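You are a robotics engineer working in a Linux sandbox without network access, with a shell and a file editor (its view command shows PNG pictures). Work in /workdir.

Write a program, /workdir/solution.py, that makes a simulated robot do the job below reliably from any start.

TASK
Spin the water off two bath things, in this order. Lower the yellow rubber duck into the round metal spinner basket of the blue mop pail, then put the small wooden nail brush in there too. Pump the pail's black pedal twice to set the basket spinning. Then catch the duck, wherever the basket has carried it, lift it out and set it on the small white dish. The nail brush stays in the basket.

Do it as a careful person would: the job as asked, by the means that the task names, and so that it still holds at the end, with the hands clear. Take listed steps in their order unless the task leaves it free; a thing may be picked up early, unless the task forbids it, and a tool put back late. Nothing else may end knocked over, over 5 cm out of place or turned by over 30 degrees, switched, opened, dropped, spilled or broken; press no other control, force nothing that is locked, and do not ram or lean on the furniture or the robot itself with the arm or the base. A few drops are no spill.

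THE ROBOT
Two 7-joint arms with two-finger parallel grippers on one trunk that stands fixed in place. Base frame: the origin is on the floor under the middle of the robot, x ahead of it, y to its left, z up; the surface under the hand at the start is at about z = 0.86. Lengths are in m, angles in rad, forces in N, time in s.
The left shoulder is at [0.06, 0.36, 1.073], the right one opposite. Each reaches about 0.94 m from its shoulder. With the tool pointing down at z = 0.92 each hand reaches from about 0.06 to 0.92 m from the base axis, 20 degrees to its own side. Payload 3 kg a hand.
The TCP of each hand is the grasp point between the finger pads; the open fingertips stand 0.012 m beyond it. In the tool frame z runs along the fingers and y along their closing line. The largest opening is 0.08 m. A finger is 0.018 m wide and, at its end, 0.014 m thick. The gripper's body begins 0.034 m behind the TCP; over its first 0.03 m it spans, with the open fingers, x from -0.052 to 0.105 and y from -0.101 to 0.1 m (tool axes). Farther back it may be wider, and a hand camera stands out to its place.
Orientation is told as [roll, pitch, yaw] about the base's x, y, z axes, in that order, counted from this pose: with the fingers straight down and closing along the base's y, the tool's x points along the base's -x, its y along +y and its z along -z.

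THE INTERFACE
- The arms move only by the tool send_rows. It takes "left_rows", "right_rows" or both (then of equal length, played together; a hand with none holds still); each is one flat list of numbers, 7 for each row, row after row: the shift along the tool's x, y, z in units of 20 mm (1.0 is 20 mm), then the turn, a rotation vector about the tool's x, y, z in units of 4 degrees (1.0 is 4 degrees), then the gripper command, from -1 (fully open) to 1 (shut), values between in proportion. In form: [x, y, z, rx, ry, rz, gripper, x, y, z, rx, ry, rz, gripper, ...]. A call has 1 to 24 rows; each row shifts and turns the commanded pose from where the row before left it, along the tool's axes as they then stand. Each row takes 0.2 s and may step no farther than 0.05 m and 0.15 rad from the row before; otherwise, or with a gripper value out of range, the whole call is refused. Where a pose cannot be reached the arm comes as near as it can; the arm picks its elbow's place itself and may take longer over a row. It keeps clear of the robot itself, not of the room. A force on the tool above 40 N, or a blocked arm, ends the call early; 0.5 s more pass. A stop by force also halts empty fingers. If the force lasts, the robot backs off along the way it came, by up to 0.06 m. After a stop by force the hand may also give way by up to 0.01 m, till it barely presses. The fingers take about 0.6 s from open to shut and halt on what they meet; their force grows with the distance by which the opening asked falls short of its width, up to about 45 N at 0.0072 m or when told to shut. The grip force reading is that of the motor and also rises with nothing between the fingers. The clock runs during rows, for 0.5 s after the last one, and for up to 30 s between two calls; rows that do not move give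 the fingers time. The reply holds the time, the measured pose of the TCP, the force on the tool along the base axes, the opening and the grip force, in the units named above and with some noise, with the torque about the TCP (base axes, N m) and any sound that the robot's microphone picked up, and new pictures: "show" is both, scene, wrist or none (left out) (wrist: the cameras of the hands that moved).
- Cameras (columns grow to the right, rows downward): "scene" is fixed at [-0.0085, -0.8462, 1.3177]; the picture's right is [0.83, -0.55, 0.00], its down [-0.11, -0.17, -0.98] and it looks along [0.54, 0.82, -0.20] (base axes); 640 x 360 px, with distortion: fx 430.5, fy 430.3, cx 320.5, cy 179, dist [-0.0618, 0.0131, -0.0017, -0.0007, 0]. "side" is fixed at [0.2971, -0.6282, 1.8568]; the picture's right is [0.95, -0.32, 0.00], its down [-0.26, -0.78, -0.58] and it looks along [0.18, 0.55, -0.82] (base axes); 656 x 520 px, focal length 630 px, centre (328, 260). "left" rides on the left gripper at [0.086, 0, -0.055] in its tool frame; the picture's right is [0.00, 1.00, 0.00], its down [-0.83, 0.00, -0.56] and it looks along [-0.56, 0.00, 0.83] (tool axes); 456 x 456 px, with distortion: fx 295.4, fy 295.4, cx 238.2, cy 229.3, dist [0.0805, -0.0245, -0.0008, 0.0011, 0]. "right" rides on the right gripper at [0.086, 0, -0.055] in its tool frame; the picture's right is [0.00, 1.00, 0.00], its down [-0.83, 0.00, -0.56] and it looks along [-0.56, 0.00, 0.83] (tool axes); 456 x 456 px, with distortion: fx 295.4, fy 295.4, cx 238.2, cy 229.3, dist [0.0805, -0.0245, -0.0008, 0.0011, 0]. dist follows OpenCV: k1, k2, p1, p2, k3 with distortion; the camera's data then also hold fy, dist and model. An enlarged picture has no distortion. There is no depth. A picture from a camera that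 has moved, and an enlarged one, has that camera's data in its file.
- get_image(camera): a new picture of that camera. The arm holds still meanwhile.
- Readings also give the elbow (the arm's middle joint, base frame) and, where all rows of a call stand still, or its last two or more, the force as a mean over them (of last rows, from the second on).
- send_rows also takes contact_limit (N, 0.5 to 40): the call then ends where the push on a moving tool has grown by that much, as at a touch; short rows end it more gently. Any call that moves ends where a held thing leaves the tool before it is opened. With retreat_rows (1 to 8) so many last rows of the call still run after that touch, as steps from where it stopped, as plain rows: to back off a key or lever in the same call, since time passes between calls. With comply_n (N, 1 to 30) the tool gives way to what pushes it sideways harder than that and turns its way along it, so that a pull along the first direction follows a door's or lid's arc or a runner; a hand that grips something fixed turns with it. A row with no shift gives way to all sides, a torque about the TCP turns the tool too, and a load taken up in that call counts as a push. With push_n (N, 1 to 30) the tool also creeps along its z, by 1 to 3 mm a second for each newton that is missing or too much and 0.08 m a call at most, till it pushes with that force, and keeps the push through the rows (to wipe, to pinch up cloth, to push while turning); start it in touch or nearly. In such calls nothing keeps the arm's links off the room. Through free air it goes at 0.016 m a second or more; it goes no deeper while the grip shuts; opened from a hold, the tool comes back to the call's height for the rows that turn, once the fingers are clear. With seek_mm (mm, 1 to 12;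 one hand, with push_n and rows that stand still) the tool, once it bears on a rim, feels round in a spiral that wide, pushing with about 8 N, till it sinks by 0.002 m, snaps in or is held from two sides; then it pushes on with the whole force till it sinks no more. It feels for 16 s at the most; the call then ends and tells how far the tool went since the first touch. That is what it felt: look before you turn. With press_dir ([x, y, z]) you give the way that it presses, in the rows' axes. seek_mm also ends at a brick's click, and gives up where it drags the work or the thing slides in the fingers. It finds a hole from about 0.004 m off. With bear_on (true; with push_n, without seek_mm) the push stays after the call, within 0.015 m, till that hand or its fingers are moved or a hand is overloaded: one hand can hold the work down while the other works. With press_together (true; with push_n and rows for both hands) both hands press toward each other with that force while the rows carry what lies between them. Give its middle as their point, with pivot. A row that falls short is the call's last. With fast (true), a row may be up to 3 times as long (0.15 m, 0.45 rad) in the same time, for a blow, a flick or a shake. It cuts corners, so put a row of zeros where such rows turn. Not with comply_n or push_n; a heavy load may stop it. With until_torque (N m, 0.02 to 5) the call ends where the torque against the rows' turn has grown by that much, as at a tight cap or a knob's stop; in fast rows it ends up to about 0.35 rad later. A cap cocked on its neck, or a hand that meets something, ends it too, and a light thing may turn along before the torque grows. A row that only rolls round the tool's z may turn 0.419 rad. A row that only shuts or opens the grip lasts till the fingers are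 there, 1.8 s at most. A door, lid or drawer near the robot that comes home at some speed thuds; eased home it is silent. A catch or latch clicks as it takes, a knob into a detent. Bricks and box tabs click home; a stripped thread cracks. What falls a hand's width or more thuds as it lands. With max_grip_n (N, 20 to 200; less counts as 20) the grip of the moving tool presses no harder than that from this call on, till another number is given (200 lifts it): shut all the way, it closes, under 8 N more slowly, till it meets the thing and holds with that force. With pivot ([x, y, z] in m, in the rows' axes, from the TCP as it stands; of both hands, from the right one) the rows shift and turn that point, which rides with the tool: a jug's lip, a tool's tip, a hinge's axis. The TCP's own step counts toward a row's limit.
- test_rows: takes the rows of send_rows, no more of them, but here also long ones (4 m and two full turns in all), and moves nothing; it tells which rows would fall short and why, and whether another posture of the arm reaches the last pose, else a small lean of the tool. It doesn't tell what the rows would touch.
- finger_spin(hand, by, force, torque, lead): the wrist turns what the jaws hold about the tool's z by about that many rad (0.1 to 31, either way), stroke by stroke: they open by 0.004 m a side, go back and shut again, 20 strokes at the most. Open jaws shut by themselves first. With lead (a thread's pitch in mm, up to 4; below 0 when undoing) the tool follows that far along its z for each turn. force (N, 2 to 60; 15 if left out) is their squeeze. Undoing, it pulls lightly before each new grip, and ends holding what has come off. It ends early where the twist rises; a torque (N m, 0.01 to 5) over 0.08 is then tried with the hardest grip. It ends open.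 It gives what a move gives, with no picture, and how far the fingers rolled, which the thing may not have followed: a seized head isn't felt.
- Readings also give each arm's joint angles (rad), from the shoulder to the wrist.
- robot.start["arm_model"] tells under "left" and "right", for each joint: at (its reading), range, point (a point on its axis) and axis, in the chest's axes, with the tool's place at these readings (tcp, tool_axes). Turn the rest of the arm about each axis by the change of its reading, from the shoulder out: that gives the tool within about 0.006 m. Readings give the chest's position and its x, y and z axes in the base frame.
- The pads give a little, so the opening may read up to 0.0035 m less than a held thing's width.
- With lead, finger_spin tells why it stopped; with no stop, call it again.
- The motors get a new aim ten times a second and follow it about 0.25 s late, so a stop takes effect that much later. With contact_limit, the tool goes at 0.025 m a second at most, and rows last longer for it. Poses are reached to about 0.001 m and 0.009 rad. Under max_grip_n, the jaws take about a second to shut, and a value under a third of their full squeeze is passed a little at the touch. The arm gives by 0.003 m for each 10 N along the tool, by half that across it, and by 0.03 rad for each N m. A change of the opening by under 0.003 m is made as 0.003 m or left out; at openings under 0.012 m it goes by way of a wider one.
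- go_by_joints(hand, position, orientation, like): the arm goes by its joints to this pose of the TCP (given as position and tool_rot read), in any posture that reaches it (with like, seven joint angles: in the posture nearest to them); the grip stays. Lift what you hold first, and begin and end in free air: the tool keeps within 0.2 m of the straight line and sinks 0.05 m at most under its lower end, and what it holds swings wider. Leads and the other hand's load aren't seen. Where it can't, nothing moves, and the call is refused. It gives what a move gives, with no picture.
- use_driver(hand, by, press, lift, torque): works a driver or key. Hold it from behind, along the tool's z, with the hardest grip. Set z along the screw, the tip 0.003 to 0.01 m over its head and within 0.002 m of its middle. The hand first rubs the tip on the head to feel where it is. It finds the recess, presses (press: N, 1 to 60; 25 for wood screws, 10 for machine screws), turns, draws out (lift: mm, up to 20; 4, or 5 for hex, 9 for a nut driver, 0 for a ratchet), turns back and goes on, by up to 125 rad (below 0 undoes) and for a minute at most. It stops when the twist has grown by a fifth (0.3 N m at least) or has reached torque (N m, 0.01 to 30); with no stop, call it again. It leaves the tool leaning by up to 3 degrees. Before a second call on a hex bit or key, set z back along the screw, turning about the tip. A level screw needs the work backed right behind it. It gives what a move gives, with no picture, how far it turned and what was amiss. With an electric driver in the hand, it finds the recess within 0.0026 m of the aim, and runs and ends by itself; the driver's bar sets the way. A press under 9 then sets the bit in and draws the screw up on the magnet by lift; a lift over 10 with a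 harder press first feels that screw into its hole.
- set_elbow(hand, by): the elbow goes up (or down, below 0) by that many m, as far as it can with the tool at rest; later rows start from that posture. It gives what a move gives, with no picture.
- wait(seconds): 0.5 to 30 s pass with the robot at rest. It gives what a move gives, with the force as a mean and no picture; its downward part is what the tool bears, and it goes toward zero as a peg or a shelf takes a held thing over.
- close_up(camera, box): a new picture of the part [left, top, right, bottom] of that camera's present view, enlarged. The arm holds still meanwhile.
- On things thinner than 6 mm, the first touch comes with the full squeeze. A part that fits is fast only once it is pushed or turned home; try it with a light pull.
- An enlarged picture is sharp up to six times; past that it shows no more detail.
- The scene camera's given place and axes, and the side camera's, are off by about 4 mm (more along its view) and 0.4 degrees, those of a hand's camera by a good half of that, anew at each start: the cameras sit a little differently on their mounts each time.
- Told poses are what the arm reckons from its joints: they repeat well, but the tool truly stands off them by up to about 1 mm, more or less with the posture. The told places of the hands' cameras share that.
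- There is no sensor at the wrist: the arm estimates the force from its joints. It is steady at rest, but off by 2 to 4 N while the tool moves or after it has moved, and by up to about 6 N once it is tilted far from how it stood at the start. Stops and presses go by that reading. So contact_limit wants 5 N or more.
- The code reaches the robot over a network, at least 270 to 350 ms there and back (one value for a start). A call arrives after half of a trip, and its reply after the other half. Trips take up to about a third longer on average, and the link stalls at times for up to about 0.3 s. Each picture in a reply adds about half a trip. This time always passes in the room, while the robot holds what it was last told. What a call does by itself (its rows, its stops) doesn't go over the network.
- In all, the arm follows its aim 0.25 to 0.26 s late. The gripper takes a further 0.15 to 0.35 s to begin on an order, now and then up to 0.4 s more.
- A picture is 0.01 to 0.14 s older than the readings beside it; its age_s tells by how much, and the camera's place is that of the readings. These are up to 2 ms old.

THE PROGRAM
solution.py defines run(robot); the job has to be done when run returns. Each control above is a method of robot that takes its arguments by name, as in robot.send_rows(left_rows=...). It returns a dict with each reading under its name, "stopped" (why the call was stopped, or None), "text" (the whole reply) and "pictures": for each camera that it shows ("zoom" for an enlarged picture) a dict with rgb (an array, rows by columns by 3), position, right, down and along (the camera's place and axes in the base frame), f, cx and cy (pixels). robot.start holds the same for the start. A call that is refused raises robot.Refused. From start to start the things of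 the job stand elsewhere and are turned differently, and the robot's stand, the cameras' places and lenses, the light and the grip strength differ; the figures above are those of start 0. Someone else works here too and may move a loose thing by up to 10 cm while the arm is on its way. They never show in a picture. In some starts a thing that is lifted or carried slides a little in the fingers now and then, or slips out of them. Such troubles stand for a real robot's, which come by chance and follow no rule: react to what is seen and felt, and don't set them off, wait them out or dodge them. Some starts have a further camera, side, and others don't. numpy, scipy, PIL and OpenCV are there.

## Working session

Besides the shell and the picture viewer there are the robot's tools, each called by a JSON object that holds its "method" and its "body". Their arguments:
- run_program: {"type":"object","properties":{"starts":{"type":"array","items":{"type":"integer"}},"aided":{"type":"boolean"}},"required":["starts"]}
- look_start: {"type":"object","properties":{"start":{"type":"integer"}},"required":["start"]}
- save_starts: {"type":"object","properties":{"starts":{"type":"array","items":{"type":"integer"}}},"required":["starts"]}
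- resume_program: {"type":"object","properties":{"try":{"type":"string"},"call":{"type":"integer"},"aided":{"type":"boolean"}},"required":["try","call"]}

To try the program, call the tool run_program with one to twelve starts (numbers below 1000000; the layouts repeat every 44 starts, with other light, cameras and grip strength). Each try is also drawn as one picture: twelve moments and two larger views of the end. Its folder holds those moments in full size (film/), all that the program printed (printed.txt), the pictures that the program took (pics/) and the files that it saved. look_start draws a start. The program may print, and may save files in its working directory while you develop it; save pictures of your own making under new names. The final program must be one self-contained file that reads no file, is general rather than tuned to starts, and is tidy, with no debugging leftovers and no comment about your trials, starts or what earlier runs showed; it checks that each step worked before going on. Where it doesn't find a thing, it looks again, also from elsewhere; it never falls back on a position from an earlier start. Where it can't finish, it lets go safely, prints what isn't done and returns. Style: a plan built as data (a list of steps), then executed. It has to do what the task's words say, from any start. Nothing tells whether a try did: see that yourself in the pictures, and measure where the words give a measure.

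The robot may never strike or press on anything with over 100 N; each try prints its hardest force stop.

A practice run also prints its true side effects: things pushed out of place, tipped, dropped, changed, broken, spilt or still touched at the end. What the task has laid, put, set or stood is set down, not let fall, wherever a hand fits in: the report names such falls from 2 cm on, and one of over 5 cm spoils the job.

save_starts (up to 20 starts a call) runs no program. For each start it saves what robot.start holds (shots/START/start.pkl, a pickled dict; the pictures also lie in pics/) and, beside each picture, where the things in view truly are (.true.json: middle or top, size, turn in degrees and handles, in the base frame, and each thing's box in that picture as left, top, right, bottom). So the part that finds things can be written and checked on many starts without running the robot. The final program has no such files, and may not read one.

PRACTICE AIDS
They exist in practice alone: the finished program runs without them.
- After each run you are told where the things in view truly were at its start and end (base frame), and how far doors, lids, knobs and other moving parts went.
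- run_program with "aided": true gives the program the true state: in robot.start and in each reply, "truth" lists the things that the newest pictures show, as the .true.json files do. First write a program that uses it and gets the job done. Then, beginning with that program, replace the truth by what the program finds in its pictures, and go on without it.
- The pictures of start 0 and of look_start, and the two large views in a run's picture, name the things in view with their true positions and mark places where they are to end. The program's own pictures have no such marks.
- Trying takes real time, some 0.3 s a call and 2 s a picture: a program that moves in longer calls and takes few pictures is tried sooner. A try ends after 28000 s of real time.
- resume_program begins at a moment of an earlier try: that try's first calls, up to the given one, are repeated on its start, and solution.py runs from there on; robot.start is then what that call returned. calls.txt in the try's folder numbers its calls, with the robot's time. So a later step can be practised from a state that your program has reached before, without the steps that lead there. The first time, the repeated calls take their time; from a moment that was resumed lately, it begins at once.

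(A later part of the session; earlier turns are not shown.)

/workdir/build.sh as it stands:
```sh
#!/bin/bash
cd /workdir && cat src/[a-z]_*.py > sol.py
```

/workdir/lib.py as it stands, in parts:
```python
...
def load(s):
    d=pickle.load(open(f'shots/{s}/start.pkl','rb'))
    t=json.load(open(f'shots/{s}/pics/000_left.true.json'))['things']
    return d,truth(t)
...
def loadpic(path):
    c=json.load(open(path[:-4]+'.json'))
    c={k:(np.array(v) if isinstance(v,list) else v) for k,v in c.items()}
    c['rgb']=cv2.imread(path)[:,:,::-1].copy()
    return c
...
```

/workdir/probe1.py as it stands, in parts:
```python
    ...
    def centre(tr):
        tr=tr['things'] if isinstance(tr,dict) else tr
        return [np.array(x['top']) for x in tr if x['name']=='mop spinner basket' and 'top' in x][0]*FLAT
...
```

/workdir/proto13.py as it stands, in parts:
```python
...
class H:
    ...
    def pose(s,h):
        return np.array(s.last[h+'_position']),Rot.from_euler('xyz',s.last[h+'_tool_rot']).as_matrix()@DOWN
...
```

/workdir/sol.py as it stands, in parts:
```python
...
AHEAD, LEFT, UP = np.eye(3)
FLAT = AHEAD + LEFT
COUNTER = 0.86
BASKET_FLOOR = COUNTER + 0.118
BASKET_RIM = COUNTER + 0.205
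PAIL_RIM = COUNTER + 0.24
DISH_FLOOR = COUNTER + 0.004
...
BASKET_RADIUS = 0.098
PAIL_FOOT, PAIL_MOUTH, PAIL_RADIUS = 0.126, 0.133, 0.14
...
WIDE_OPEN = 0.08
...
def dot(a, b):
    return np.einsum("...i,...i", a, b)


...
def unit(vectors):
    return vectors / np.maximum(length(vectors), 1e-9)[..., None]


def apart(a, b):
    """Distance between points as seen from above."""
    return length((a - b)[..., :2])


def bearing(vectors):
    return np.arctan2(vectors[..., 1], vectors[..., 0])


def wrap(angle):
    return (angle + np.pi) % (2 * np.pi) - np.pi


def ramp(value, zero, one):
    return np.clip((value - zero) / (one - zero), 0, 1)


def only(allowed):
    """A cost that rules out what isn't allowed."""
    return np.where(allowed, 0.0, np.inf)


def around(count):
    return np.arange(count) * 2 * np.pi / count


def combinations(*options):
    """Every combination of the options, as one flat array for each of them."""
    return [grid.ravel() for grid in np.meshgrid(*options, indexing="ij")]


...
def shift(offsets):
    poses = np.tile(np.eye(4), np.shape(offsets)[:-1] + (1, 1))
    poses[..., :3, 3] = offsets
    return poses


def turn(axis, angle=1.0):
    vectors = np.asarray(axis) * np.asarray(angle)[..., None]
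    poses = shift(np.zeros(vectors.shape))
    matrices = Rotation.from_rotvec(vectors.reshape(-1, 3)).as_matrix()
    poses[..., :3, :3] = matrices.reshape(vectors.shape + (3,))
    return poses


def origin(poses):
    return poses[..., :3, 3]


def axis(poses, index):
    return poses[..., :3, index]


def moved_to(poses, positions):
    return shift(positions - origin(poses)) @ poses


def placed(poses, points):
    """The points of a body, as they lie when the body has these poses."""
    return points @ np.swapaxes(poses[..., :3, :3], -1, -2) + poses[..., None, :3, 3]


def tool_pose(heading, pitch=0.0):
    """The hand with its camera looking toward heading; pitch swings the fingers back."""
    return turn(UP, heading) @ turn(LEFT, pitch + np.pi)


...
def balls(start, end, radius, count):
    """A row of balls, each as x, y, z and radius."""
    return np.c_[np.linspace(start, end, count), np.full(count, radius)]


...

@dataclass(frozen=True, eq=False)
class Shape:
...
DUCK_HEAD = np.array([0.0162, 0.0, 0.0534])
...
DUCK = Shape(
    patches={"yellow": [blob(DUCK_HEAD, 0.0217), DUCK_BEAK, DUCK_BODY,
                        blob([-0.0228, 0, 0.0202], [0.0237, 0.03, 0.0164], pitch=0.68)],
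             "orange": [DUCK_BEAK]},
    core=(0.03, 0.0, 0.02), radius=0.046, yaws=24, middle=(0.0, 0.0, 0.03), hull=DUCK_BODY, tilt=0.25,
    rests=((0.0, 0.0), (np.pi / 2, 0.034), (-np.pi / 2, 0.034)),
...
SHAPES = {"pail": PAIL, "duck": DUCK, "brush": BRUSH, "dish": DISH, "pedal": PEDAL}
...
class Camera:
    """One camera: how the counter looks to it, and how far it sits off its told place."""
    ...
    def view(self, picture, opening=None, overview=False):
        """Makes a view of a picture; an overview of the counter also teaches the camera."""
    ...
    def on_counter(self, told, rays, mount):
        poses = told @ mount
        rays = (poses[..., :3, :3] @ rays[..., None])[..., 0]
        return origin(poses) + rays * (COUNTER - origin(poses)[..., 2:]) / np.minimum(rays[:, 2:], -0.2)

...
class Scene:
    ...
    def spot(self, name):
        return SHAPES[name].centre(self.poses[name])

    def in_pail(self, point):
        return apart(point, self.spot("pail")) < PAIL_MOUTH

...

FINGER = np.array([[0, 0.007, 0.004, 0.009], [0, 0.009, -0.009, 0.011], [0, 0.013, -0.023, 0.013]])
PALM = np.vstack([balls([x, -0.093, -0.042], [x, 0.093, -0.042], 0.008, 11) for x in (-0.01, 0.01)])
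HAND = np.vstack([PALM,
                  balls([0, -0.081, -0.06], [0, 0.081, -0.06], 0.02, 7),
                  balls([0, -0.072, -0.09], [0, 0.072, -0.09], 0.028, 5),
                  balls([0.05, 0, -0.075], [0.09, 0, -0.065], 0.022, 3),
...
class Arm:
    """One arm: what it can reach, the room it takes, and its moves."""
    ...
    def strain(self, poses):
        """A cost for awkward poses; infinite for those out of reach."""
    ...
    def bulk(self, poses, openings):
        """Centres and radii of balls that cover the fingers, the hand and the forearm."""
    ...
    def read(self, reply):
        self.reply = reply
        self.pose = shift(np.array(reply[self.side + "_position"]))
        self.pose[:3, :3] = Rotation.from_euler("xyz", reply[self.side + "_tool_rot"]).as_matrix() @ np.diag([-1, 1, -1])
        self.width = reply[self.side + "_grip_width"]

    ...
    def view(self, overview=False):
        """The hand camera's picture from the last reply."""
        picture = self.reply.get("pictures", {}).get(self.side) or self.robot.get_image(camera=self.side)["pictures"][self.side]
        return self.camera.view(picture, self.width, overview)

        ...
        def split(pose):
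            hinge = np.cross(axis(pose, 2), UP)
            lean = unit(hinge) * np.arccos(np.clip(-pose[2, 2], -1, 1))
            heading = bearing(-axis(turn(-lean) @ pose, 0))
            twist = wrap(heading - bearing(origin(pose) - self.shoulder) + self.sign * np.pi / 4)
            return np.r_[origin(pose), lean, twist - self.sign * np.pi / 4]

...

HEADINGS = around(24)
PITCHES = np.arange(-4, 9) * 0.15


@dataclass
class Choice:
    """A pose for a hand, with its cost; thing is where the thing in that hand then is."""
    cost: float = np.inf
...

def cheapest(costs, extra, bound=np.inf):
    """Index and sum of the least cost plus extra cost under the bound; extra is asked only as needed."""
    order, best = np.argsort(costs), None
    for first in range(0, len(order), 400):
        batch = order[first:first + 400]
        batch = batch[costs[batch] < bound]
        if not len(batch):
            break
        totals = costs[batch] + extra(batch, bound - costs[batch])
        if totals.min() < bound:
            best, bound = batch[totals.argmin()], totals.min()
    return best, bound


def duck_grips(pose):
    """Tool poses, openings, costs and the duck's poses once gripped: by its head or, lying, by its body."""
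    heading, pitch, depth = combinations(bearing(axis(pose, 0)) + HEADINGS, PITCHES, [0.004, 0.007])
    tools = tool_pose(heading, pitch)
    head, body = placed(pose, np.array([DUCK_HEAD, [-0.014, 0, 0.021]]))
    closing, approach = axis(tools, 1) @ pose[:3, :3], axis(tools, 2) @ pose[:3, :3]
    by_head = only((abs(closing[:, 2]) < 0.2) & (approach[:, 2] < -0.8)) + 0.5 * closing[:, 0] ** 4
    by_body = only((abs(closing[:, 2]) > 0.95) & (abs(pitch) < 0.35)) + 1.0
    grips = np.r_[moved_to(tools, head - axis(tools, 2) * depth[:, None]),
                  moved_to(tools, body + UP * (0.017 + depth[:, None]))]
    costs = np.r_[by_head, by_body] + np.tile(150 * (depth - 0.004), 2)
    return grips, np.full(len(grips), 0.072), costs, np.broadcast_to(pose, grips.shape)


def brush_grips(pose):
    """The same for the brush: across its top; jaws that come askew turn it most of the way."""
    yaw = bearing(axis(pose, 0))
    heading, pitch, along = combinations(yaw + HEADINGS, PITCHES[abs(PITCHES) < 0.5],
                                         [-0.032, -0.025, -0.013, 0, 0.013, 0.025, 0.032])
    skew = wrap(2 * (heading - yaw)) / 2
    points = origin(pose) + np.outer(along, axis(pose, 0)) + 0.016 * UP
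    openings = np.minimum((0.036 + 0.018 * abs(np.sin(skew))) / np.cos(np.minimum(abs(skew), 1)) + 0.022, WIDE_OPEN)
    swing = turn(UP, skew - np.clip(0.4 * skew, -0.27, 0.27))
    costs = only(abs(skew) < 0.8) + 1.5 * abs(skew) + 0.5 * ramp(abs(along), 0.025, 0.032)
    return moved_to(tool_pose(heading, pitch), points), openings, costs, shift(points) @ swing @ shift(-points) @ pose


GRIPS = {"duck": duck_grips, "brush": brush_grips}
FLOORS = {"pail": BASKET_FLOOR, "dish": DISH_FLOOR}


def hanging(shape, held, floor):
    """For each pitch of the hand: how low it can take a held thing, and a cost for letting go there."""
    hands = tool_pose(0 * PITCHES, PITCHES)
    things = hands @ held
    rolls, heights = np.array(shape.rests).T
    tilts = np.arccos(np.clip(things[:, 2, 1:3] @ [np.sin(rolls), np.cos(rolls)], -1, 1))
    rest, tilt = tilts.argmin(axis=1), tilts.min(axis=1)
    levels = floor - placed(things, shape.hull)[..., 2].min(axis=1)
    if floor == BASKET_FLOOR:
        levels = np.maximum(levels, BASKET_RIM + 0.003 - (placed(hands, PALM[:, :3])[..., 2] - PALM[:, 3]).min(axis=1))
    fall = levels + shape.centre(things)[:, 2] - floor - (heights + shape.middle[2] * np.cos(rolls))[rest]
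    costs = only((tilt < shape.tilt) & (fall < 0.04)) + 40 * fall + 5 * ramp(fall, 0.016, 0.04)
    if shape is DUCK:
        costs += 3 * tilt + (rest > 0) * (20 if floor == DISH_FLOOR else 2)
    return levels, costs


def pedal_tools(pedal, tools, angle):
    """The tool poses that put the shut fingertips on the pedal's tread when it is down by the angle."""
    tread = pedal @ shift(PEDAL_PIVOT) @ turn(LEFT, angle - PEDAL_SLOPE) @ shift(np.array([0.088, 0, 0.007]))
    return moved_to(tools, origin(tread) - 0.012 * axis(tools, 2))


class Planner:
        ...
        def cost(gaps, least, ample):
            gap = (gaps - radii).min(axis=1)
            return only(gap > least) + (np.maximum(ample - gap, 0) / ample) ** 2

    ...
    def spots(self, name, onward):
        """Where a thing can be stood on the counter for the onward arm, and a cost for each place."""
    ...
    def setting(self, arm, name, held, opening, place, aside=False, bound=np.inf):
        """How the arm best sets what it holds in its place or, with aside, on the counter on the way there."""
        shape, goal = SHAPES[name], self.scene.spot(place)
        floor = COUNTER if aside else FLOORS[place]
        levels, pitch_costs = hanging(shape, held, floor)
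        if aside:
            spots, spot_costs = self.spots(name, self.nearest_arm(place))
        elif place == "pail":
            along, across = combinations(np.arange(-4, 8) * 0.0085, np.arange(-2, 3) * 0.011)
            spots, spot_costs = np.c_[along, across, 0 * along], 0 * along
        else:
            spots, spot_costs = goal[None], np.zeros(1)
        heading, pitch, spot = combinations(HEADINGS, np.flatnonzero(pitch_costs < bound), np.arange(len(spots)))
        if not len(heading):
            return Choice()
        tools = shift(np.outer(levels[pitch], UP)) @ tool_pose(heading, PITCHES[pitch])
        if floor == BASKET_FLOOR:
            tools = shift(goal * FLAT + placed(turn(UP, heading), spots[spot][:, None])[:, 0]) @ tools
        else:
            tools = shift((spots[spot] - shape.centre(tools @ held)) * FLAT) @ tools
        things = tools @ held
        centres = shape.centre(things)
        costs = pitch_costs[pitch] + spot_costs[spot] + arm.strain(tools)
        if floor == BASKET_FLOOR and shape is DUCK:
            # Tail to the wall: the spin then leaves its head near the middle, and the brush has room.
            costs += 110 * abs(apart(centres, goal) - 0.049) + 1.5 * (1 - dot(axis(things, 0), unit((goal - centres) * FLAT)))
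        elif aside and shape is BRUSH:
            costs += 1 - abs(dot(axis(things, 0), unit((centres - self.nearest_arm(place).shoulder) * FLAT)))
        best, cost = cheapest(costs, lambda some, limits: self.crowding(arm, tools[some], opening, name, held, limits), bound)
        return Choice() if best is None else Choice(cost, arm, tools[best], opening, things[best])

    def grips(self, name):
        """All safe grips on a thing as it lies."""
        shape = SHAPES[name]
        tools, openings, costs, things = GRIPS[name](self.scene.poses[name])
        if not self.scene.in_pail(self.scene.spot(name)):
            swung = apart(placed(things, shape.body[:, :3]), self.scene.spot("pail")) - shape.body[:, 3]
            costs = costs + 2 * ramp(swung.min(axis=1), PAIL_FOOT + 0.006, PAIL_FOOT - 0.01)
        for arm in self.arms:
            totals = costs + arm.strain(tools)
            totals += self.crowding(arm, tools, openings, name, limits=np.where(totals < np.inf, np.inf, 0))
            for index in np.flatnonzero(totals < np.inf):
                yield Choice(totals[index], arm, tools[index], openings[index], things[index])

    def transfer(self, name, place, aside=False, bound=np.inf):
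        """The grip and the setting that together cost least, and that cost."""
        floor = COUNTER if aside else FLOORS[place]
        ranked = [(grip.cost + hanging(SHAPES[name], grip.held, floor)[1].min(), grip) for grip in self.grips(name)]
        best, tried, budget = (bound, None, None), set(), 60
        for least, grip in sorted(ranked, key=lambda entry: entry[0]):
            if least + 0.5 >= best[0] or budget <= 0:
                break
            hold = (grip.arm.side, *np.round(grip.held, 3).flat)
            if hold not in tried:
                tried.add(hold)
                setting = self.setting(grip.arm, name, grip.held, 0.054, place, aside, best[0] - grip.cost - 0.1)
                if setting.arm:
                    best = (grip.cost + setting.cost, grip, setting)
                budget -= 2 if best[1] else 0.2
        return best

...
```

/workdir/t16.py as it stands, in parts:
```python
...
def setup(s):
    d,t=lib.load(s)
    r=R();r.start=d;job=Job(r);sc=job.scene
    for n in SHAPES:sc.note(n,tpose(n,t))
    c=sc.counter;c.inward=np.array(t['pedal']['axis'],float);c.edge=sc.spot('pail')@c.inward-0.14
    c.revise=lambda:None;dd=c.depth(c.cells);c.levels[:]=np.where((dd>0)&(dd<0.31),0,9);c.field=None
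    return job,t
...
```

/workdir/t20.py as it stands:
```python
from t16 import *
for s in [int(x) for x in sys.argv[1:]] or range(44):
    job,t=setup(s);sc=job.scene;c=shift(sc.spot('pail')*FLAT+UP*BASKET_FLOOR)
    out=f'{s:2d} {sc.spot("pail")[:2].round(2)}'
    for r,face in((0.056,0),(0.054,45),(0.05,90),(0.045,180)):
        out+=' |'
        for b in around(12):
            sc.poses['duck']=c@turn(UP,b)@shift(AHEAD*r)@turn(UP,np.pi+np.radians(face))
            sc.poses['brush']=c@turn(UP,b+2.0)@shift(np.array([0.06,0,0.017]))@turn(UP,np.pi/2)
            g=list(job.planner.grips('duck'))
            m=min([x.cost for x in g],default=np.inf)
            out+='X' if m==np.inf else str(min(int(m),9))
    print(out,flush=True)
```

View /workdir/view/a.png

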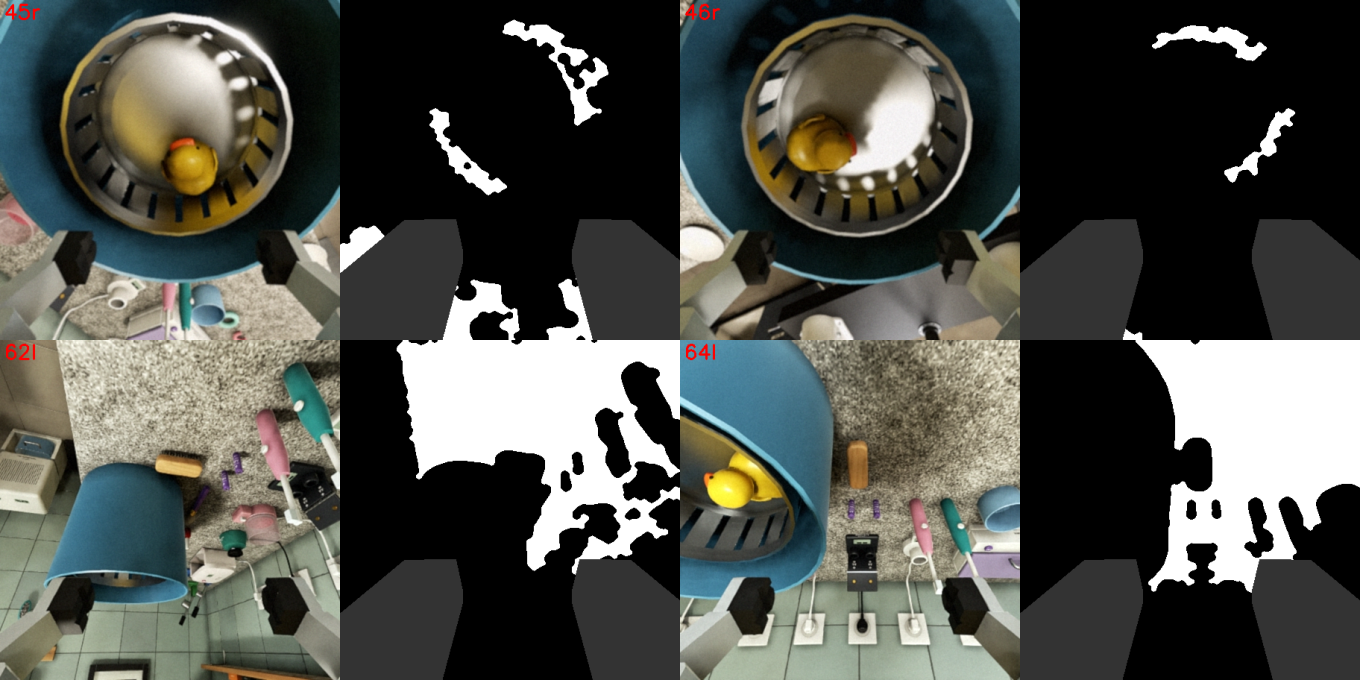

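```bash
cd /workdir && python - <<'EOF'
import re
def sub(path, old, new, count=1):
    s=open(path).read()
    assert s.count(old)>=1, (path, old)
    open(path,'w').write(s.replace(old,new) if count==0 else s.replace(old,new,count))
sub('src/a_geometry.py','''def tool_pose(heading, pitch=0.0):
    """The hand with its camera looking toward heading; pitch swings the fingers back."""
    return turn(UP, heading) @ turn(LEFT, pitch + np.pi)
''','''def tool_pose(heading, pitch=0.0, roll=0.0):
    """The hand with its camera looking toward heading; pitch swings the fingers back, roll aside."""
    return turn(UP, heading) @ turn(LEFT, pitch + np.pi) @ turn(AHEAD, roll)
''')
sub('src/e_arm.py','''FINGER = np.array([[0, 0.007, 0.004, 0.009], [0, 0.009, -0.009, 0.011], [0, 0.013, -0.023, 0.013]])
''','''FINGER = np.vstack([[0, 0.007, 0.004, 0.009], [0, 0.009, -0.009, 0.011], [0, 0.013, -0.023, 0.013],
                    *(balls([x, 0.019, -0.01], [x, 0.026, -0.029], 0.005, 3) for x in (-0.01, 0.01))])
''')
sub('src/e_arm.py','''                  balls([0, -0.081, -0.06], [0, 0.081, -0.06], 0.02, 7),
''','''                  *(balls([x, -0.088, -0.06], [x, 0.088, -0.06], 0.013, 7) for x in (-0.016, 0.016)),
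''')
EOF
./build.sh; cat > t23.py <<'EOF'
from sol import *
import lib
class R:pass
d,t=lib.load(0);r=R();r.start=d;a=Arm(r,'right');c=np.array([0.53,-0.2,0])
def gaps(pose,op):
    ce,ra=a.bulk(pose[None],np.array([op]));ce=ce[0]
    spoke,height=apart(ce,c),ce[:,2]
    share=ramp(height,COUNTER,PAIL_RIM-0.0035)
    wall=np.hypot(spoke-np.interp(share,[0,1],[PAIL_FOOT,PAIL_RADIUS])+0.0035,np.maximum(height-PAIL_RIM+0.0035,0))-0.0035-ra
    basket=np.where(spoke<PAIL_FOOT,np.hypot(np.maximum(BASKET_RADIUS-spoke,0),np.maximum(height-BASKET_RIM,0)),1.0)-ra
    return wall,basket
for l in open('runs/021_start0/printed.txt'):
    if l.startswith('op'):
        w=l.split();op,pitch=float(w[1]),float(w[5]);tcp=np.array(l.split('tcp [')[1].split(']')[0].split(),float)/1e3
        W,B=gaps(moved_to(tool_pose(np.radians(20),pitch),c+tcp),op)
        print(l[:50],'wall %.1f #%d basket %.1f #%d'%(W.min()*1e3,W.argmin(),B.min()*1e3,B.argmin()))
EOF
python t23.py
```

```text
op 0.000 z 1.036 pitch 0.00 dir 0: model 72.0 got  wall 1.4 #46 basket 4.5 #18
op 0.072 z 1.036 pitch 0.00 dir 0: model 69.5 got  wall 3.1 #46 basket -1.0 #14
op 0.072 z 1.055 pitch 0.00 dir 0: model 74.0 got  wall 5.6 #18 basket 0.2 #3
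op 0.000 z 1.055 pitch 0.00 dir 0: model 74.0 got  wall -0.7 #18 basket 6.2 #3
op 0.072 z 1.036 pitch 0.00 dir 90: model 31.0 got wall 0.6 #39 basket 0.6 #17
op 0.072 z 1.036 pitch 0.00 dir -90: model 31.0 go wall 1.6 #18 basket 1.5 #5
op 0.072 z 1.036 pitch 0.00 dir 45: model 36.5 got wall -3.4 #46 basket -4.0 #14
op 0.072 z 1.036 pitch 0.00 dir -45: model 36.5 go wall 0.3 #40 basket -0.2 #5
op 0.072 z 1.036 pitch 0.00 dir 180: model 21.5 go wall -4.0 #61 basket 5.0 #29
op 0.072 z 1.036 pitch 0.00 dir 135: model 28.0 go wall -4.0 #61 basket 1.2 #17
op 0.072 z 1.036 pitch 0.15 dir 0: model 66.0 got  wall 0.9 #46 basket 0.0 #14
op 0.072 z 1.055 pitch 0.15 dir 0: model 67.5 got  wall 3.9 #28 basket 1.9 #12
op 0.072 z 1.042 pitch -0.15 dir 0: model 73.0 got wall 7.4 #46 basket 0.9 #13
```

```bash
cd /workdir && cat > ed.py <<'EOF'
def sub(path, old, new):
    path='src/'+path+'.py' if '/' not in path and '.' not in path else path
    s=open(path).read()
    assert s.count(old)==1, (path, s.count(old), old)
    open(path,'w').write(s.replace(old,new))
def between(path, start, end, new):
    path='src/'+path+'.py'
    s=open(path).read()
    i=s.index(start);j=s.index(end,i+1) if end else len(s)
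    open(path,'w').write(s[:i]+new+s[j:])
EOF
python - <<'EOF'
from ed import *
between('f_planner','HEADINGS = around','@dataclass','''HEADINGS = around(24)
PITCHES = np.arange(-4, 7) * 0.15
ROLLS = np.arange(-3, 4) * 0.15
LEANS = tool_pose(0.0, *np.meshgrid(PITCHES, ROLLS, indexing="ij"))


''')
between('f_planner','def duck_grips','GRIPS = {','''def duck_grips(pose):
    """Tool poses, openings, costs and the duck's poses once gripped: by head or, lying, body."""
    heading, pitch, roll, depth, aside, play = combinations(
        bearing(axis(pose, 0)) + HEADINGS, PITCHES, ROLLS, [0.004, 0.007], [-0.004, 0, 0.004],
        [0.028, 0.014])
    tools = tool_pose(heading, pitch, roll)
    head, body = placed(pose, np.array([DUCK_HEAD, [-0.014, 0, 0.021]]))
    closing, approach = axis(tools, 1) @ pose[:3, :3], axis(tools, 2) @ pose[:3, :3]
    beak = 0.006 * ramp(abs(closing[:, 0]), 0.4, 0.75)
    offsets = np.c_[aside, np.sign(closing[:, 0]) * beak / 2, -depth]
    by_head = (abs(closing[:, 2]) < 0.32 + 0.14 * closing[:, 1] ** 2) & (approach[:, 2] < -0.8)
    by_body = (abs(closing[:, 2]) > 0.95) & (abs(pitch) < 0.35) & (roll == 0) & (aside == 0)
    grips = np.where(by_head[:, None, None], moved_to(tools, head) @ shift(offsets),
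                     moved_to(tools, body + UP * (0.017 + depth[:, None])))
    costs = only(by_head | by_body) + by_body + 0.5 * closing[:, 0] ** 4 + 2 * abs(roll)
    costs += 150 * (depth - 0.004) + 250 * abs(aside) + 60 * (0.028 - play)
    return grips, 0.0435 + beak + play, costs, np.broadcast_to(pose, grips.shape)


def brush_grips(pose):
    """The same for the brush: across its top; jaws that come askew turn it most of the way."""
    yaw = bearing(axis(pose, 0))
    heading, pitch, roll, along = combinations(
        yaw + HEADINGS, PITCHES[abs(PITCHES) < 0.5], ROLLS[abs(ROLLS) < 0.35],
        [-0.032, -0.025, -0.013, 0, 0.013, 0.025, 0.032])
    skew = wrap(2 * (heading - yaw)) / 2
    points = origin(pose) + np.outer(along, axis(pose, 0)) + 0.016 * UP
    widths = (0.036 + 0.018 * abs(np.sin(skew))) / np.cos(np.minimum(abs(skew), 1))
    openings = np.minimum(widths + 0.022 + 0.02 * abs(roll), WIDE_OPEN)
    tools = moved_to(tool_pose(heading, pitch, roll), points)
    swing = turn(axis(tools, 0), roll) @ turn(UP, skew - np.clip(0.4 * skew, -0.27, 0.27))
    costs = only(abs(skew) < 0.8) + 1.5 * abs(skew) + 6 * abs(roll) + 0.5 * (abs(along) > 0.03)
    return tools, openings, costs, shift(points) @ swing @ shift(-points) @ pose


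''')
between('f_planner','def hanging','def pedal_tools','''def hanging(shape, held, floor):
    """For each pitch of the hand: its pose as low as it can take a held thing, and a cost."""
    things = LEANS @ held
    rolls, heights = np.array(shape.rests).T
    tilts = np.arccos(np.clip(things[..., 2, 1:3] @ [np.sin(rolls), np.cos(rolls)], -1, 1))
    rest, tilt = tilts.argmin(axis=-1), tilts.min(axis=-1)
    levels = floor - (things[..., 2, :3] @ shape.hull.T).min(axis=-1) - things[..., 2, 3]
    if floor == BASKET_FLOOR:
        palm = (LEANS[..., 2, :3] @ PALM[:, :3].T - PALM[:, 3]).min(axis=-1)
        levels = np.maximum(levels, BASKET_RIM + 0.003 - palm)
    resting = floor + heights + shape.middle[2] * np.cos(rolls)
    fall = levels + shape.centre(things)[..., 2] - resting[rest]
    costs = only((tilt < shape.tilt) & (fall < 0.04)) + 40 * fall + 5 * ramp(fall, 0.016, 0.04)
    if shape is DUCK:
        costs += 3 * tilt + (rest > 0) * (20 if floor == DISH_FLOOR else 2)
    best = np.arange(len(PITCHES)), (costs + abs(ROLLS)).argmin(axis=1)
    return shift(np.outer(levels[best], UP)) @ LEANS[best], costs[best]


''')
sub('f_planner','levels, pitch_costs = hanging(','hands, pitch_costs = hanging(')
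sub('f_planner','tools = shift(np.outer(levels[pitch], UP)) @ tool_pose(heading, PITCHES[pitch])','tools = turn(UP, heading) @ hands[pitch]')
sub('f_planner','''            costs += 110 * abs(apart(centres, goal) - 0.049) + 1.5 * (1 - dot(axis(things, 0), unit((goal - centres) * FLAT)))
''','''            askew = abs(wrap(bearing(goal - centres) - bearing(axis(things, 0))))
            costs += 110 * abs(apart(centres, goal) - 0.049) + askew + 6 * ramp(askew, 0.2, 0.9)
''')
between('f_planner','    def grips(self','    def transfer','''    def grips(self, name):
        """Safe grips on a thing as it lies; awkward ones only if there are too few others."""
        shape, pail = SHAPES[name], self.scene.spot("pail")
        tools, openings, costs, things = GRIPS[name](self.scene.poses[name])
        if not self.scene.in_pail(self.scene.spot(name)):
            swung = apart(placed(things, shape.body[:, :3]), pail) - shape.body[:, 3]
            costs = costs + 2 * ramp(swung.min(axis=1), PAIL_FOOT + 0.006, PAIL_FOOT - 0.01)
        for arm in self.arms:
            totals, good = costs + arm.strain(tools), 0
            for batch in batches(totals):
                crowding = self.crowding(arm, tools[batch], openings[batch], name)
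                for index, total in zip(batch, totals[batch] + crowding):
                    if total < np.inf:
                        yield Choice(total, arm, tools[index], openings[index], things[index])
                good += np.sum(crowding < 1.5)
                if good > 300:
                    break

''')
between('f_planner','def cheapest','def duck_grips','''def batches(costs):
    """Indices of the finite costs, a few hundred at a time, the lowest first."""
    order = np.argsort(costs)[:np.isfinite(costs).sum()]
    return [order[first:first + 400] for first in range(0, len(order), 400)]


def cheapest(costs, extra, bound=np.inf):
    """Index and sum of the least cost plus extra cost under the bound; extra is asked as needed."""
    best = None
    for batch in batches(costs):
        batch = batch[costs[batch] < bound]
        if not len(batch):
            break
        totals = costs[batch] + extra(batch, bound - costs[batch])
        if totals.min() < bound:
            best, bound = batch[totals.argmin()], totals.min()
    return best, bound


''')
EOF
./build.sh; sed -i 's/((0.056,0),(0.054,45),(0.05,90),(0.045,180))/((0.056,0),(0.058,45),(0.063,90),(0.052,180))/' t20.py; time python t20.py 0 23 6 17
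```

```text
 0 [ 0.53 -0.2 ] |000000000000 |111111111111 |333333333333 |111222222111
23 [ 0.78 -0.05] |111110002211 |111121113321 |56655644XXX6 |XXXXX333XXXX
 6 [ 0.73 -0.2 ] |000000011000 |111111111111 |333333334433 |111222233221
17 [0.59 0.44] |000011000000 |111111111111 |333334433333 |112223222211
real	0m58.191s
user	0m57.554s
sys	0m0.336s
```

```bash
cd /workdir && cat > t24.py <<'EOF'
from t16 import *
name=os.environ.get('THING','brush')
for s in [int(x) for x in sys.argv[1:]] or range(44):
    job,t=setup(s);sc=job.scene;p0=sc.poses[name];out='';bad=[]
    if name=='brush':del sc.poses['duck']
    for r in(0.1,0.06):
      for b in around(12):
        p=shift(r*axis(turn(UP,b),0))@p0;pts=placed(p,SHAPES[name].body[:,:3])
        D=apart(pts,sc.spot('pail')).min()-0.02;dd=sc.counter.depth(pts)
        if D<0.132 or dd.min()<0.0 or dd.max()>0.28 or any(apart(origin(p),sc.spot(o))<0.09 for o in sc.poses.keys()-{name}):out+='.';continue
        sc.poses[name]=p
        m=min([x.cost for x in job.planner.grips(name)],default=np.inf)
        out+='X' if m==np.inf else str(min(int(m),9))
        if m==np.inf:bad.append('%.3f/%.0f'%(apart(origin(p),sc.spot('pail')),np.degrees(abs(wrap(2*(bearing(axis(p,0))-bearing(origin(p)-sc.spot('pail'))))/2))))
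      out+=' '
    print(f'{s:2d}',sc.spot('pail')[:2].round(2),out,' '.join(bad),flush=True)
EOF
(python t20.py > t20.out 2>&1 &) ; time python t24.py
```

```text
 0 [ 0.53 -0.2 ] 0000.....000 00000...0000  
 1 [ 0.53 -0.2 ] ....0000000. 0...00000000  
 2 [ 0.53 -0.1 ] 0000........ 00000...0...  
 3 [ 0.73 -0.15] 00.0.....000 0000.....000  
 4 [ 0.68 -0.05] 0000.....000 00000...0000  
 5 [ 0.73 -0.1 ] 0000.....000 0000.....000  
 6 [ 0.73 -0.2 ] 6000000..... 31000013...6  
 7 [ 0.48 -0.15] 00000...0... 00000...0..0  
 8 [ 0.73 -0.1 ] 0000.....000 00000...0000  
 9 [ 0.73 -0.15] 00...0.00000 000.00000000  
10 [ 0.53 -0.2 ] ...0001..... ..000115..X.  0.172/63
11 [ 0.73 -0.1 ] ..000002.... 200000118.56  
12 [ 0.68 -0.05] ..00.....000 ..00.....000  
13 [ 0.58 -0.05] 00000...0.72 000000.00111  
14 [ 0.48 -0.15] 0000.....000 0000.....000  
15 [ 0.73 -0.1 ] 20000....... 100000116...  
16 [ 0.43 -0.1 ] 100000.0...4 00000000...1  
17 [0.59 0.44] 0000......00 0000000..100  
18 [ 0.45 -0.59] 000....36200 000000011100  
19 [ 0.63 -0.2 ] ..1000000... 211000000011  
20 [ 0.68 -0.05] 00000...0..0 000000000000  
21 [ 0.43 -0.1 ] 0000X...1... 000000000000  0.339/17
22 [ 0.48 -0.15] ...2.....000 ...2X...0000  0.509/13
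23 [ 0.78 -0.05] 000........1 00000...0000  
24 [ 0.48 -0.15] .0000000...X 100000003641  0.196/71
25 [ 0.52 -0.59] .......00000 0.0....00000  
26 [ 0.68 -0.05] 0000........ 00000...0..0  
27 [ 0.48 -0.15] 00..2...0000 000011.00000  
28 [ 0.53 -0.2 ] 1000........ 11000...1..7  
29 [0.62 0.41] 0000......00 000000....00  
30 [ 0.68 -0.15] .00000000011 000000000000  
31 [ 0.73 -0.1 ] 00000...0..2 000000.00111  
32 [ 0.68 -0.15] 10000...1..1 000000000000  
33 [ 0.48 -0.15] 00000...0..0 000000000000  
34 [ 0.68 -0.15] .00000000000 000000000000  
35 [ 0.48 -0.15] 00000...0000 00000...0000  
36 [ 0.58 -0.15] 200....0...4 100...013752  
37 [ 0.53 -0.1 ] 200000.1.... 100000116..2  
38 [ 0.48 -0.15] 00000...0000 000000000000  
39 [ 0.68 -0.15] 000000000000 000000000000  
40 [ 0.41 -0.62] 0000..2...21 0000001...10  
41 [ 0.68 -0.1 ] ..00.....000 ..000...0000  
42 [ 0.73 -0.15] ..00.....000 0000.....000  
43 [ 0.73 -0.1 ] 0000.....331 0000.....100  
real	1m32.224s
user	1m30.539s
sys	0m1.059s
```

```bash
cd /workdir && cut -c1-170 runs/020_start3/printed.txt | grep  "swivel\|mount\|NOTE pail\|look" | sed -n 1,64p; cat t20.out
```

```text
   0.0 #0  look [ 0.73 -0.15  0.98] right c0.8 (0.728 -0.154 1.190) head -45 lean 0.12 span 0.70 tw -1.9 op 0.080
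   8.4 #2  look [ 0.73 -0.15  0.98] right c0.4 (0.729 -0.147 1.190) head 90 lean 0.12 span 0.70 tw 0.5 op 0.080
  13.9 #3 NOTE pail (0.730 -0.151 0.860) yaw 2 up 1.00 ERR -0.5 -0.8 score 0.87 edge 0 0.150
  13.9 #3  look [ 0.73 -0.37  0.95] right c0.0 (0.725 -0.371 1.190) head 75 lean 0.12 span 0.67 tw 0.6 op 0.080
  17.3 #4  look [ 0.73 -0.37  0.95] right c0.2 (0.731 -0.367 1.190) head 165 lean 0.12 span 0.64 tw 2.1 op 0.080
  21.7 #5   mount [-0.4  0.2  4.2] [0.3 0.7 0.5] 1 307 0.0s
  21.7 #5 NOTE pail (0.728 -0.148 0.860) yaw 1 up 1.00 ERR -2.5 1.6 score 0.35 edge 0 0.158
  21.7 #5  look [0.73 0.41 0.88] left c0.6 (0.701 0.406 1.190) head -0 lean 0.12 span 0.67 tw 0.7 op 0.080
  37.3 #8   mount [-0.   0.9 -0.8] [-8.2  2.4 -6. ] 1 58 0.0s
  37.3 #8  look [0.73 0.41 0.88] left c0.3 (0.731 0.434 1.190) head -90 lean 0.12 span 0.67 tw -0.9 op 0.080
  41.7 #9   mount [-0.   3.  -0.9] [-4.8  2.9 -2.8] 3 585 0.0s
  41.7 #9  look [0.63 0.26 0.88] left c0.0 (0.641 0.280 1.190) head -105 lean 0.12 span 0.59 tw -0.9 op 0.080
  46.3 #10   mount [-0.2  2.5 -0.1] [-5.7  3.4 -3.5] 6 1247 0.0s
  46.3 #10  look [0.63 0.26 0.88] left c0.2 (0.659 0.250 1.190) head 165 lean 0.12 span 0.59 tw -2.4 op 0.080
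  50.8 #11   mount [-0.2  2.9 -0.4] [-5.2  3.1 -3.1] 9 1976 0.0s
  50.8 #11  look [0.73 0.17 0.88] left c0.1 (0.754 0.163 1.190) head 165 lean 0.12 span 0.68 tw -2.3 op 0.080
  59.5 #12   mount [ 0.3  3.2 -0.8] [-4.9  2.  -2.9] 13 3181 0.1s
  59.5 #12  look [0.73 0.17 0.88] left c0.3 (0.736 0.197 1.190) head -105 lean 0.12 span 0.69 tw -0.8 op 0.080
  64.4 #13   mount [ 0.1  3.3 -0.5] [-4.7  2.4 -3.1] 19 5027 0.1s
  98.4 #21  look [0.73 0.17 0.88] left c0.1 (0.724 0.151 1.190) head 75 lean 0.12 span 0.69 tw 2.4 op 0.080
 100.0 #22   mount [-0.1  3.2 -0.3] [-4.6  2.5 -3. ] 25 6354 0.1s
 100.0 #22  look [0.72 0.14 0.88] left c0.3 (0.696 0.146 1.190) head -15 lean 0.12 span 0.69 tw 0.8 op 0.080
 105.0 #23   mount [-0.1  3.2 -0.2] [-4.6  2.6 -3.4] 31 8130 0.1s
 159.2 #37  look [ 0.73 -0.15  0.98] right c0.8 (0.698 -0.156 1.190) head 15 lean 0.03 span 0.66 tw -0.8 op 0.080
 176.9 #41  look [ 0.73 -0.15  0.98] right c0.3 (0.725 -0.147 1.190) head 120 lean 0.12 span 0.69 tw 1.0 op 0.080
 181.6 #42   swivel 37 right [-0.202, 0.658, 0.937, 1.049, -0.639, 1.662, -1.529] [1.6, -1.2, -0.2]
 181.6 #42 NOTE pail (0.733 -0.151 0.860) yaw 0 up 1.00 ERR 3.2 -1.3 score 0.44 edge 0 0.163
 181.6 #42  look [0.63 0.26 0.88] left c0.6 (0.610 0.263 1.190) head -15 lean 0.12 span 0.60 tw 0.7 op 0.080
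 195.8 #45   mount [-0.1  3.2 -0.2] [-4.5  2.5 -3.4] 37 9517 0.1s
 195.8 #45  look [0.64 0.26 0.88] left c0.3 (0.642 0.281 1.190) head -105 lean 0.12 span 0.59 tw -0.9 op 0.080
 201.1 #46   mount [ 0.1  3.2 -0.1] [-4.5  2.2 -3.7] 43 11825 0.2s
 213.1 #48  look [ 0.71 -0.4   0.86] right c0.0 (0.679 -0.401 1.190) head -0 lean 0.12 span 0.65 tw -0.7 op 0.080
 217.3 #49   mount [-0.5  1.9 -0.9] [ 0.9  2.8 -5.4] 4 750 0.0s
 223.5 #50   swivel 46 right [0.361, 0.852, 0.96, 0.892, -0.773, 1.215, 0.255] [1.1, 0.7, 0.2]
 233.6 #51   swivel 43 right [0.244, 0.986, 0.859, 1.297, -0.955, 0.764, 0.45] [0.3, 1.2, 1.0]
 237.6 #52   swivel 44 right [0.267, 1.082, 0.806, 1.293, -1.031, 0.682, 0.49] [1.1, 1.5, 1.2]
 243.0 #54   swivel 44 right [0.26, 1.042, 0.822, 1.302, -1.004, 0.712, 0.487] [0.1, 0.9, 0.3]
 246.2 #55   swivel 45 right [0.358, 0.845, 0.953, 0.904, -0.768, 1.208, 0.258] [1.7, 0.7, -1.4]
 248.9 #56   swivel 39 right [-0.072, 0.668, 1.018, 1.154, -0.559, 1.36, 0.639] [-1.0, 1.7, -0.2]
 251.4 #57  look [0.7  0.05 0.88] right c0.3 (0.630 0.029 1.190) head 15 lean 0.03 span 0.68 tw -1.1 op 0.080
 253.1 #58   swivel 37 right [-0.023, 0.63, 1.002, 1.133, -0.536, 1.6, 0.583] [0.0, 0.3, -0.3]
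 253.1 #58   mount [-0.9  1.8 -1.6] [ 0.4  3.3 -4.7] 5 803 0.0s
 253.1 #58  look [0.67 0.11 0.88] right c0.7 (0.646 0.108 1.190) head -165 lean 0.27 span 0.68 tw 1.9 op 0.080
 261.0 #60   swivel 55 right [0.04, 0.846, 1.276, 1.058, -1.0, 1.517, -2.372] [1.4, -1.7, 0.2]
 261.0 #60   mount [-0.9  2.3 -2.3] [ 1.   3.6 -4.6] 6 1004 0.0s
 272.9 #62   swivel 39 right [0.375, 0.78, 0.827, 0.86, -0.841, 1.487, 1.175] [-0.2, -0.4, 0.4]
 283.1 #63   swivel 38 right [0.185, 0.878, 0.815, 1.326, -0.956, 1.124, 1.363] [-0.3, -0.9, 0.3]
 287.1 #64   swivel 38 right [0.194, 0.962, 0.768, 1.356, -1.026, 1.035, 1.415] [0.5, -0.5, 1.2]
 292.9 #66   swivel 38 right [0.188, 0.927, 0.782, 1.36, -1.002, 1.051, 1.403] [0.8, 0.1, -0.1]
 296.1 #67   swivel 40 right [0.401, 0.799, 0.82, 0.813, -0.845, 1.518, 1.155] [1.5, -1.6, -1.5]
 299.6 #68   swivel 39 right [-0.175, 0.726, 0.885, 0.899, -0.546, 1.705, 1.005] [0.7, -1.5, 0.4]
 301.3 #69   swivel 40 right [-0.166, 0.733, 0.881, 0.883, -0.55, 1.71, 1.004] [0.9, -0.9, 0.4]
 307.7 #70   swivel 37 right [-0.36, 0.738, 0.93, 1.314, -0.586, 1.367, 1.077] [0.1, 0.2, 1.0]
 309.7 #71   swivel 38 right [-0.347, 0.764, 0.909, 1.321, -0.593, 1.344, 1.08] [0.9, -1.7, -1.3]
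 314.4 #73   swivel 37 right [-0.326, 0.731, 0.913, 1.251, -0.562, 1.424, 1.059] [-1.4, 0.5, 1.2]
 316.3 #74   swivel 41 right [-0.164, 0.749, 0.897, 0.862, -0.567, 1.735, 1.004] [-1.0, 0.0, 0.6]
 316.3 #74  look [ 0.73 -0.15  0.98] right c0.2 (0.734 -0.153 1.190) head -60 lean 0.12 span 0.70 tw -2.2 op 0.080
 318.5 #75   swivel 38 right [-0.173, 0.723, 0.855, 0.892, -0.408, 1.709, 1.518] [2.1, -1.0, 0.7]
 318.5 #75  look [ 0.73 -0.15  0.98] right c0.4 (0.704 -0.167 1.190) head 30 lean 0.03 span 0.66 tw -0.6 op 0.080
 322.8 #76   swivel 41 right [-0.48, 0.635, 1.178, 1.241, -0.579, 1.59, 0.065] [-0.5, -0.3, 1.1]
 322.8 #76 NOTE pail (0.730 -0.151 0.860) yaw 1 up 1.00 ERR 0.3 -0.6 score 0.90 edge 0 0.150
 322.8 #76  look [ 0.73 -0.15  0.98] right c0.3 (0.729 -0.149 1.190) head 135 lean 0.12 span 0.68 tw 1.3 op 0.080
 328.4 #77   swivel 54 right [-0.354, 0.805, 1.293, 1.073, -0.899, 1.712, -1.698] [-0.8, -1.9, 1.1]
 328.4 #77  look [ 0.73 -0.15  0.98] right c0.4 (0.728 -0.150 1.190) head -150 lean 0.12 span 0.67 tw 2.6 op 0.080
 0 [ 0.53 -0.2 ] |000000000000 |111111111111 |333333333333 |111222222111
 1 [ 0.53 -0.2 ] |000000000000 |111111111111 |333333333333 |111222222111
 2 [ 0.53 -0.1 ] |000000000000 |111111111111 |333333333333 |111122222111
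 3 [ 0.73 -0.15] |000000001000 |111111111111 |333333334433 |111222223222
 4 [ 0.68 -0.05] |000000000000 |111111111111 |333333333333 |111122222222
```

```bash
cd /workdir && python - <<'EOF'
from ed import *
between('c_views','''            close = apart(self.on_counter(view.told''','class View','''            spots = [1000 * self.on_counter(*seen, self.mount)[:, :2].copy()
                     for seen in ((view.told, here), (told, there))]
            close = np.flatnonzero(apart(*spots) < 20)
            if len(close) >= 20:
                _, alike = cv2.findHomography(spots[0][close], spots[1][close], cv2.RANSAC, 2.0)
                close = close[alike.ravel() > 0]
            if len(close) >= 20:
                self.matches.append((view.told, here[close], told, there[close]))
        self.features.append((view.told, rays, marks))

    def calibrate(self):
        """Finds the mount that brings paired specks together; the arm itself errs a little too."""
        def mount(error):
            return shift(error[:3] * 0.0025) @ turn(error[3:] * 0.004)

        def residuals(error):
            guess, parts = mount(error), [error]
            for pair in self.matches:
                misses = self.on_counter(*pair[:2], guess) - self.on_counter(*pair[2:], guess)
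                parts.append((misses - 0.9 * misses.mean(axis=0)).ravel() * 1e4 / len(misses) ** 0.5)
            return np.concatenate(parts)

        if self.matches:
            self.mount = mount(least_squares(residuals, np.zeros(6), bounds=(-4, 4)).x)


''')
EOF
./build.sh; cat > t25.py <<'EOF'
import rv,lib,glob,sys,json
from sol import *
for run in sys.argv[1:]:
  for side in('left','right'):
    cam=Camera();n=0;print(run,side)
    for f in sorted(glob.glob(f'{run}/pics/*_{side}.png')):
        p=lib.loadpic(f)
        if p['position'][2]<1.2:continue
        v=cam.view(p,0.08,n==0)
        if n and np.nanmean(v.maps['bare'])<0.2:continue
        if n:v=cam.view(p,0.08,True)
        n+=1
        if n in(2,3,4,6,10):print('  ',f[-14:],len(cam.matches),'mount',(origin(cam.mount)*1e3).round(1),(Rotation.from_matrix(cam.mount[:3,:3]).as_rotvec()*1e3).round(1))
        if n==10:break
EOF
python t25.py runs/020_start3 runs/020_start23 runs/018_start0
```

```text
runs/020_start3 left
   s/012_left.png 1 mount [-0.   0.7  0.3] [-8.2  0.7 -4.2]
   s/014_left.png 3 mount [0.6 1.8 1. ] [-7.3  1.7 -4.1]
   s/015_left.png 6 mount [0.  2.4 0.3] [-6.   2.8 -3.5]
   s/018_left.png 13 mount [0.1 2.7 0.3] [-5.6  2.2 -3.2]
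   s/066_left.png 37 mount [0.1 2.9 0.4] [-4.9  2.1 -3.5]
runs/020_start3 right
   /006_right.png 0 mount [0. 0. 0.] [0. 0. 0.]
   /007_right.png 1 mount [-0.2  0.9  0.4] [-0.3  0.4  0.2]
   /071_right.png 4 mount [-0.5  1.8 -0.8] [ 1.1  2.1 -2.4]
   /083_right.png 7 mount [-0.7  2.3 -1.5] [ 1.6  3.  -4.1]
runs/020_start23 left
   s/016_left.png 1 mount [-0.   0.2  0.7] [-0.9  1.3  1.5]
   s/017_left.png 2 mount [ 1.4 -0.1  1.7] [-2.2 -1.   0.8]
   s/019_left.png 4 mount [1.5 0.1 2.3] [-1.6 -1.5  0.4]
   s/024_left.png 12 mount [ 1.6 -0.4  2.5] [-2.2 -1.4 -1. ]
   s/065_left.png 36 mount [1.7 0.6 1.1] [-1.4 -2.3  1.9]
runs/020_start23 right
   /011_right.png 0 mount [0. 0. 0.] [0. 0. 0.]
   /012_right.png 2 mount [ 0.1  1.  -1.4] [ 1.9  0.8 -0.3]
   /108_right.png 4 mount [ 0.2  1.  -1.5] [ 1.9  0.5 -0.4]
runs/018_start0 left
   s/006_left.png 1 mount [-0.3  1.2  2.2] [1.1 1.4 2. ]
   s/008_left.png 3 mount [-1.7  1.9  1.5] [2.4 3.1 2.8]
   s/009_left.png 6 mount [-1.8  2.2  1.2] [3.1 3.3 2.3]
   s/013_left.png 14 mount [-2.1  2.5  0.6] [3.6 3.  2. ]
   s/047_left.png 37 mount [-2.3  2.1  0.5] [2.9 3.8 1.5]
runs/018_start0 right
   /088_right.png 0 mount [0. 0. 0.] [0. 0. 0.]
   /097_right.png 1 mount [ 0.2 -0.4 -1.3] [0.5 3.4 1.2]
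   /099_right.png 3 mount [ 0.5 -0.3 -2.7] [2.2 2.8 0.9]
```

```bash
cd /workdir && cut -c1-170 runs/020_start3/printed.txt | grep  "search.*brush" | tail -12;  python rv.py runs/020_start3 wood 83 85 103 104 
```

```text
  41.7 #9  search 0.71 brush (0.634 0.256 0.877) yaw 48 up 1.00 ERR -0.0 -1.1 -0.0 yaw 1 tilt 0 4 views 1.6s
  46.3 #10  search 0.78 brush (0.634 0.256 0.877) yaw -134 up 1.00 ERR 0.4 -0.7 0.0 yaw -1 tilt 0 1 views 0.1s
 195.8 #45  search 0.77 brush (0.635 0.257 0.877) yaw -133 up 1.00 ERR 1.0 -0.5 0.0 yaw 0 tilt 0 1 views 0.5s
 253.1 #58  search 0.31 brush (0.666 0.113 0.877) yaw -15 up 1.00 ERR -11.8 -1.9 -0.0 yaw -4 tilt 180 1 views 0.3s
 322.8 #76  search 0.24 brush (0.753 -0.165 0.995) yaw 140 up 1.00 ERR -13.5 12.8 -0.0 yaw 0 tilt 180 2 views 0.5s
 332.3 #78  search 0.23 brush (0.765 -0.175 0.995) yaw -41 up -1.00 ERR -2.4 3.3 0.0 yaw -1 tilt 180 2 views 0.5s
 348.1 #81  search 0.23 brush (0.754 -0.166 0.995) yaw -40 up 1.00 ERR -12.8 12.3 0.0 yaw 0 tilt 180 2 views 0.5s
 357.8 #83  search 0.25 brush (0.766 -0.176 0.995) yaw 139 up -1.00 ERR -0.9 1.5 0.0 yaw -1 tilt 180 2 views 0.5s
 362.0 #84  search 0.08 brush (0.875 -0.299 0.878) yaw 136 up 0.00 ERR 107.9 -120.8 -117.0 yaw -4 tilt 180 1 views 0.3s
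 379.4 #87  search 0.37 brush (0.796 -0.161 0.995) yaw -40 up 1.00 ERR 28.7 17.1 0.0 yaw -0 tilt 180 1 views 0.3s
```

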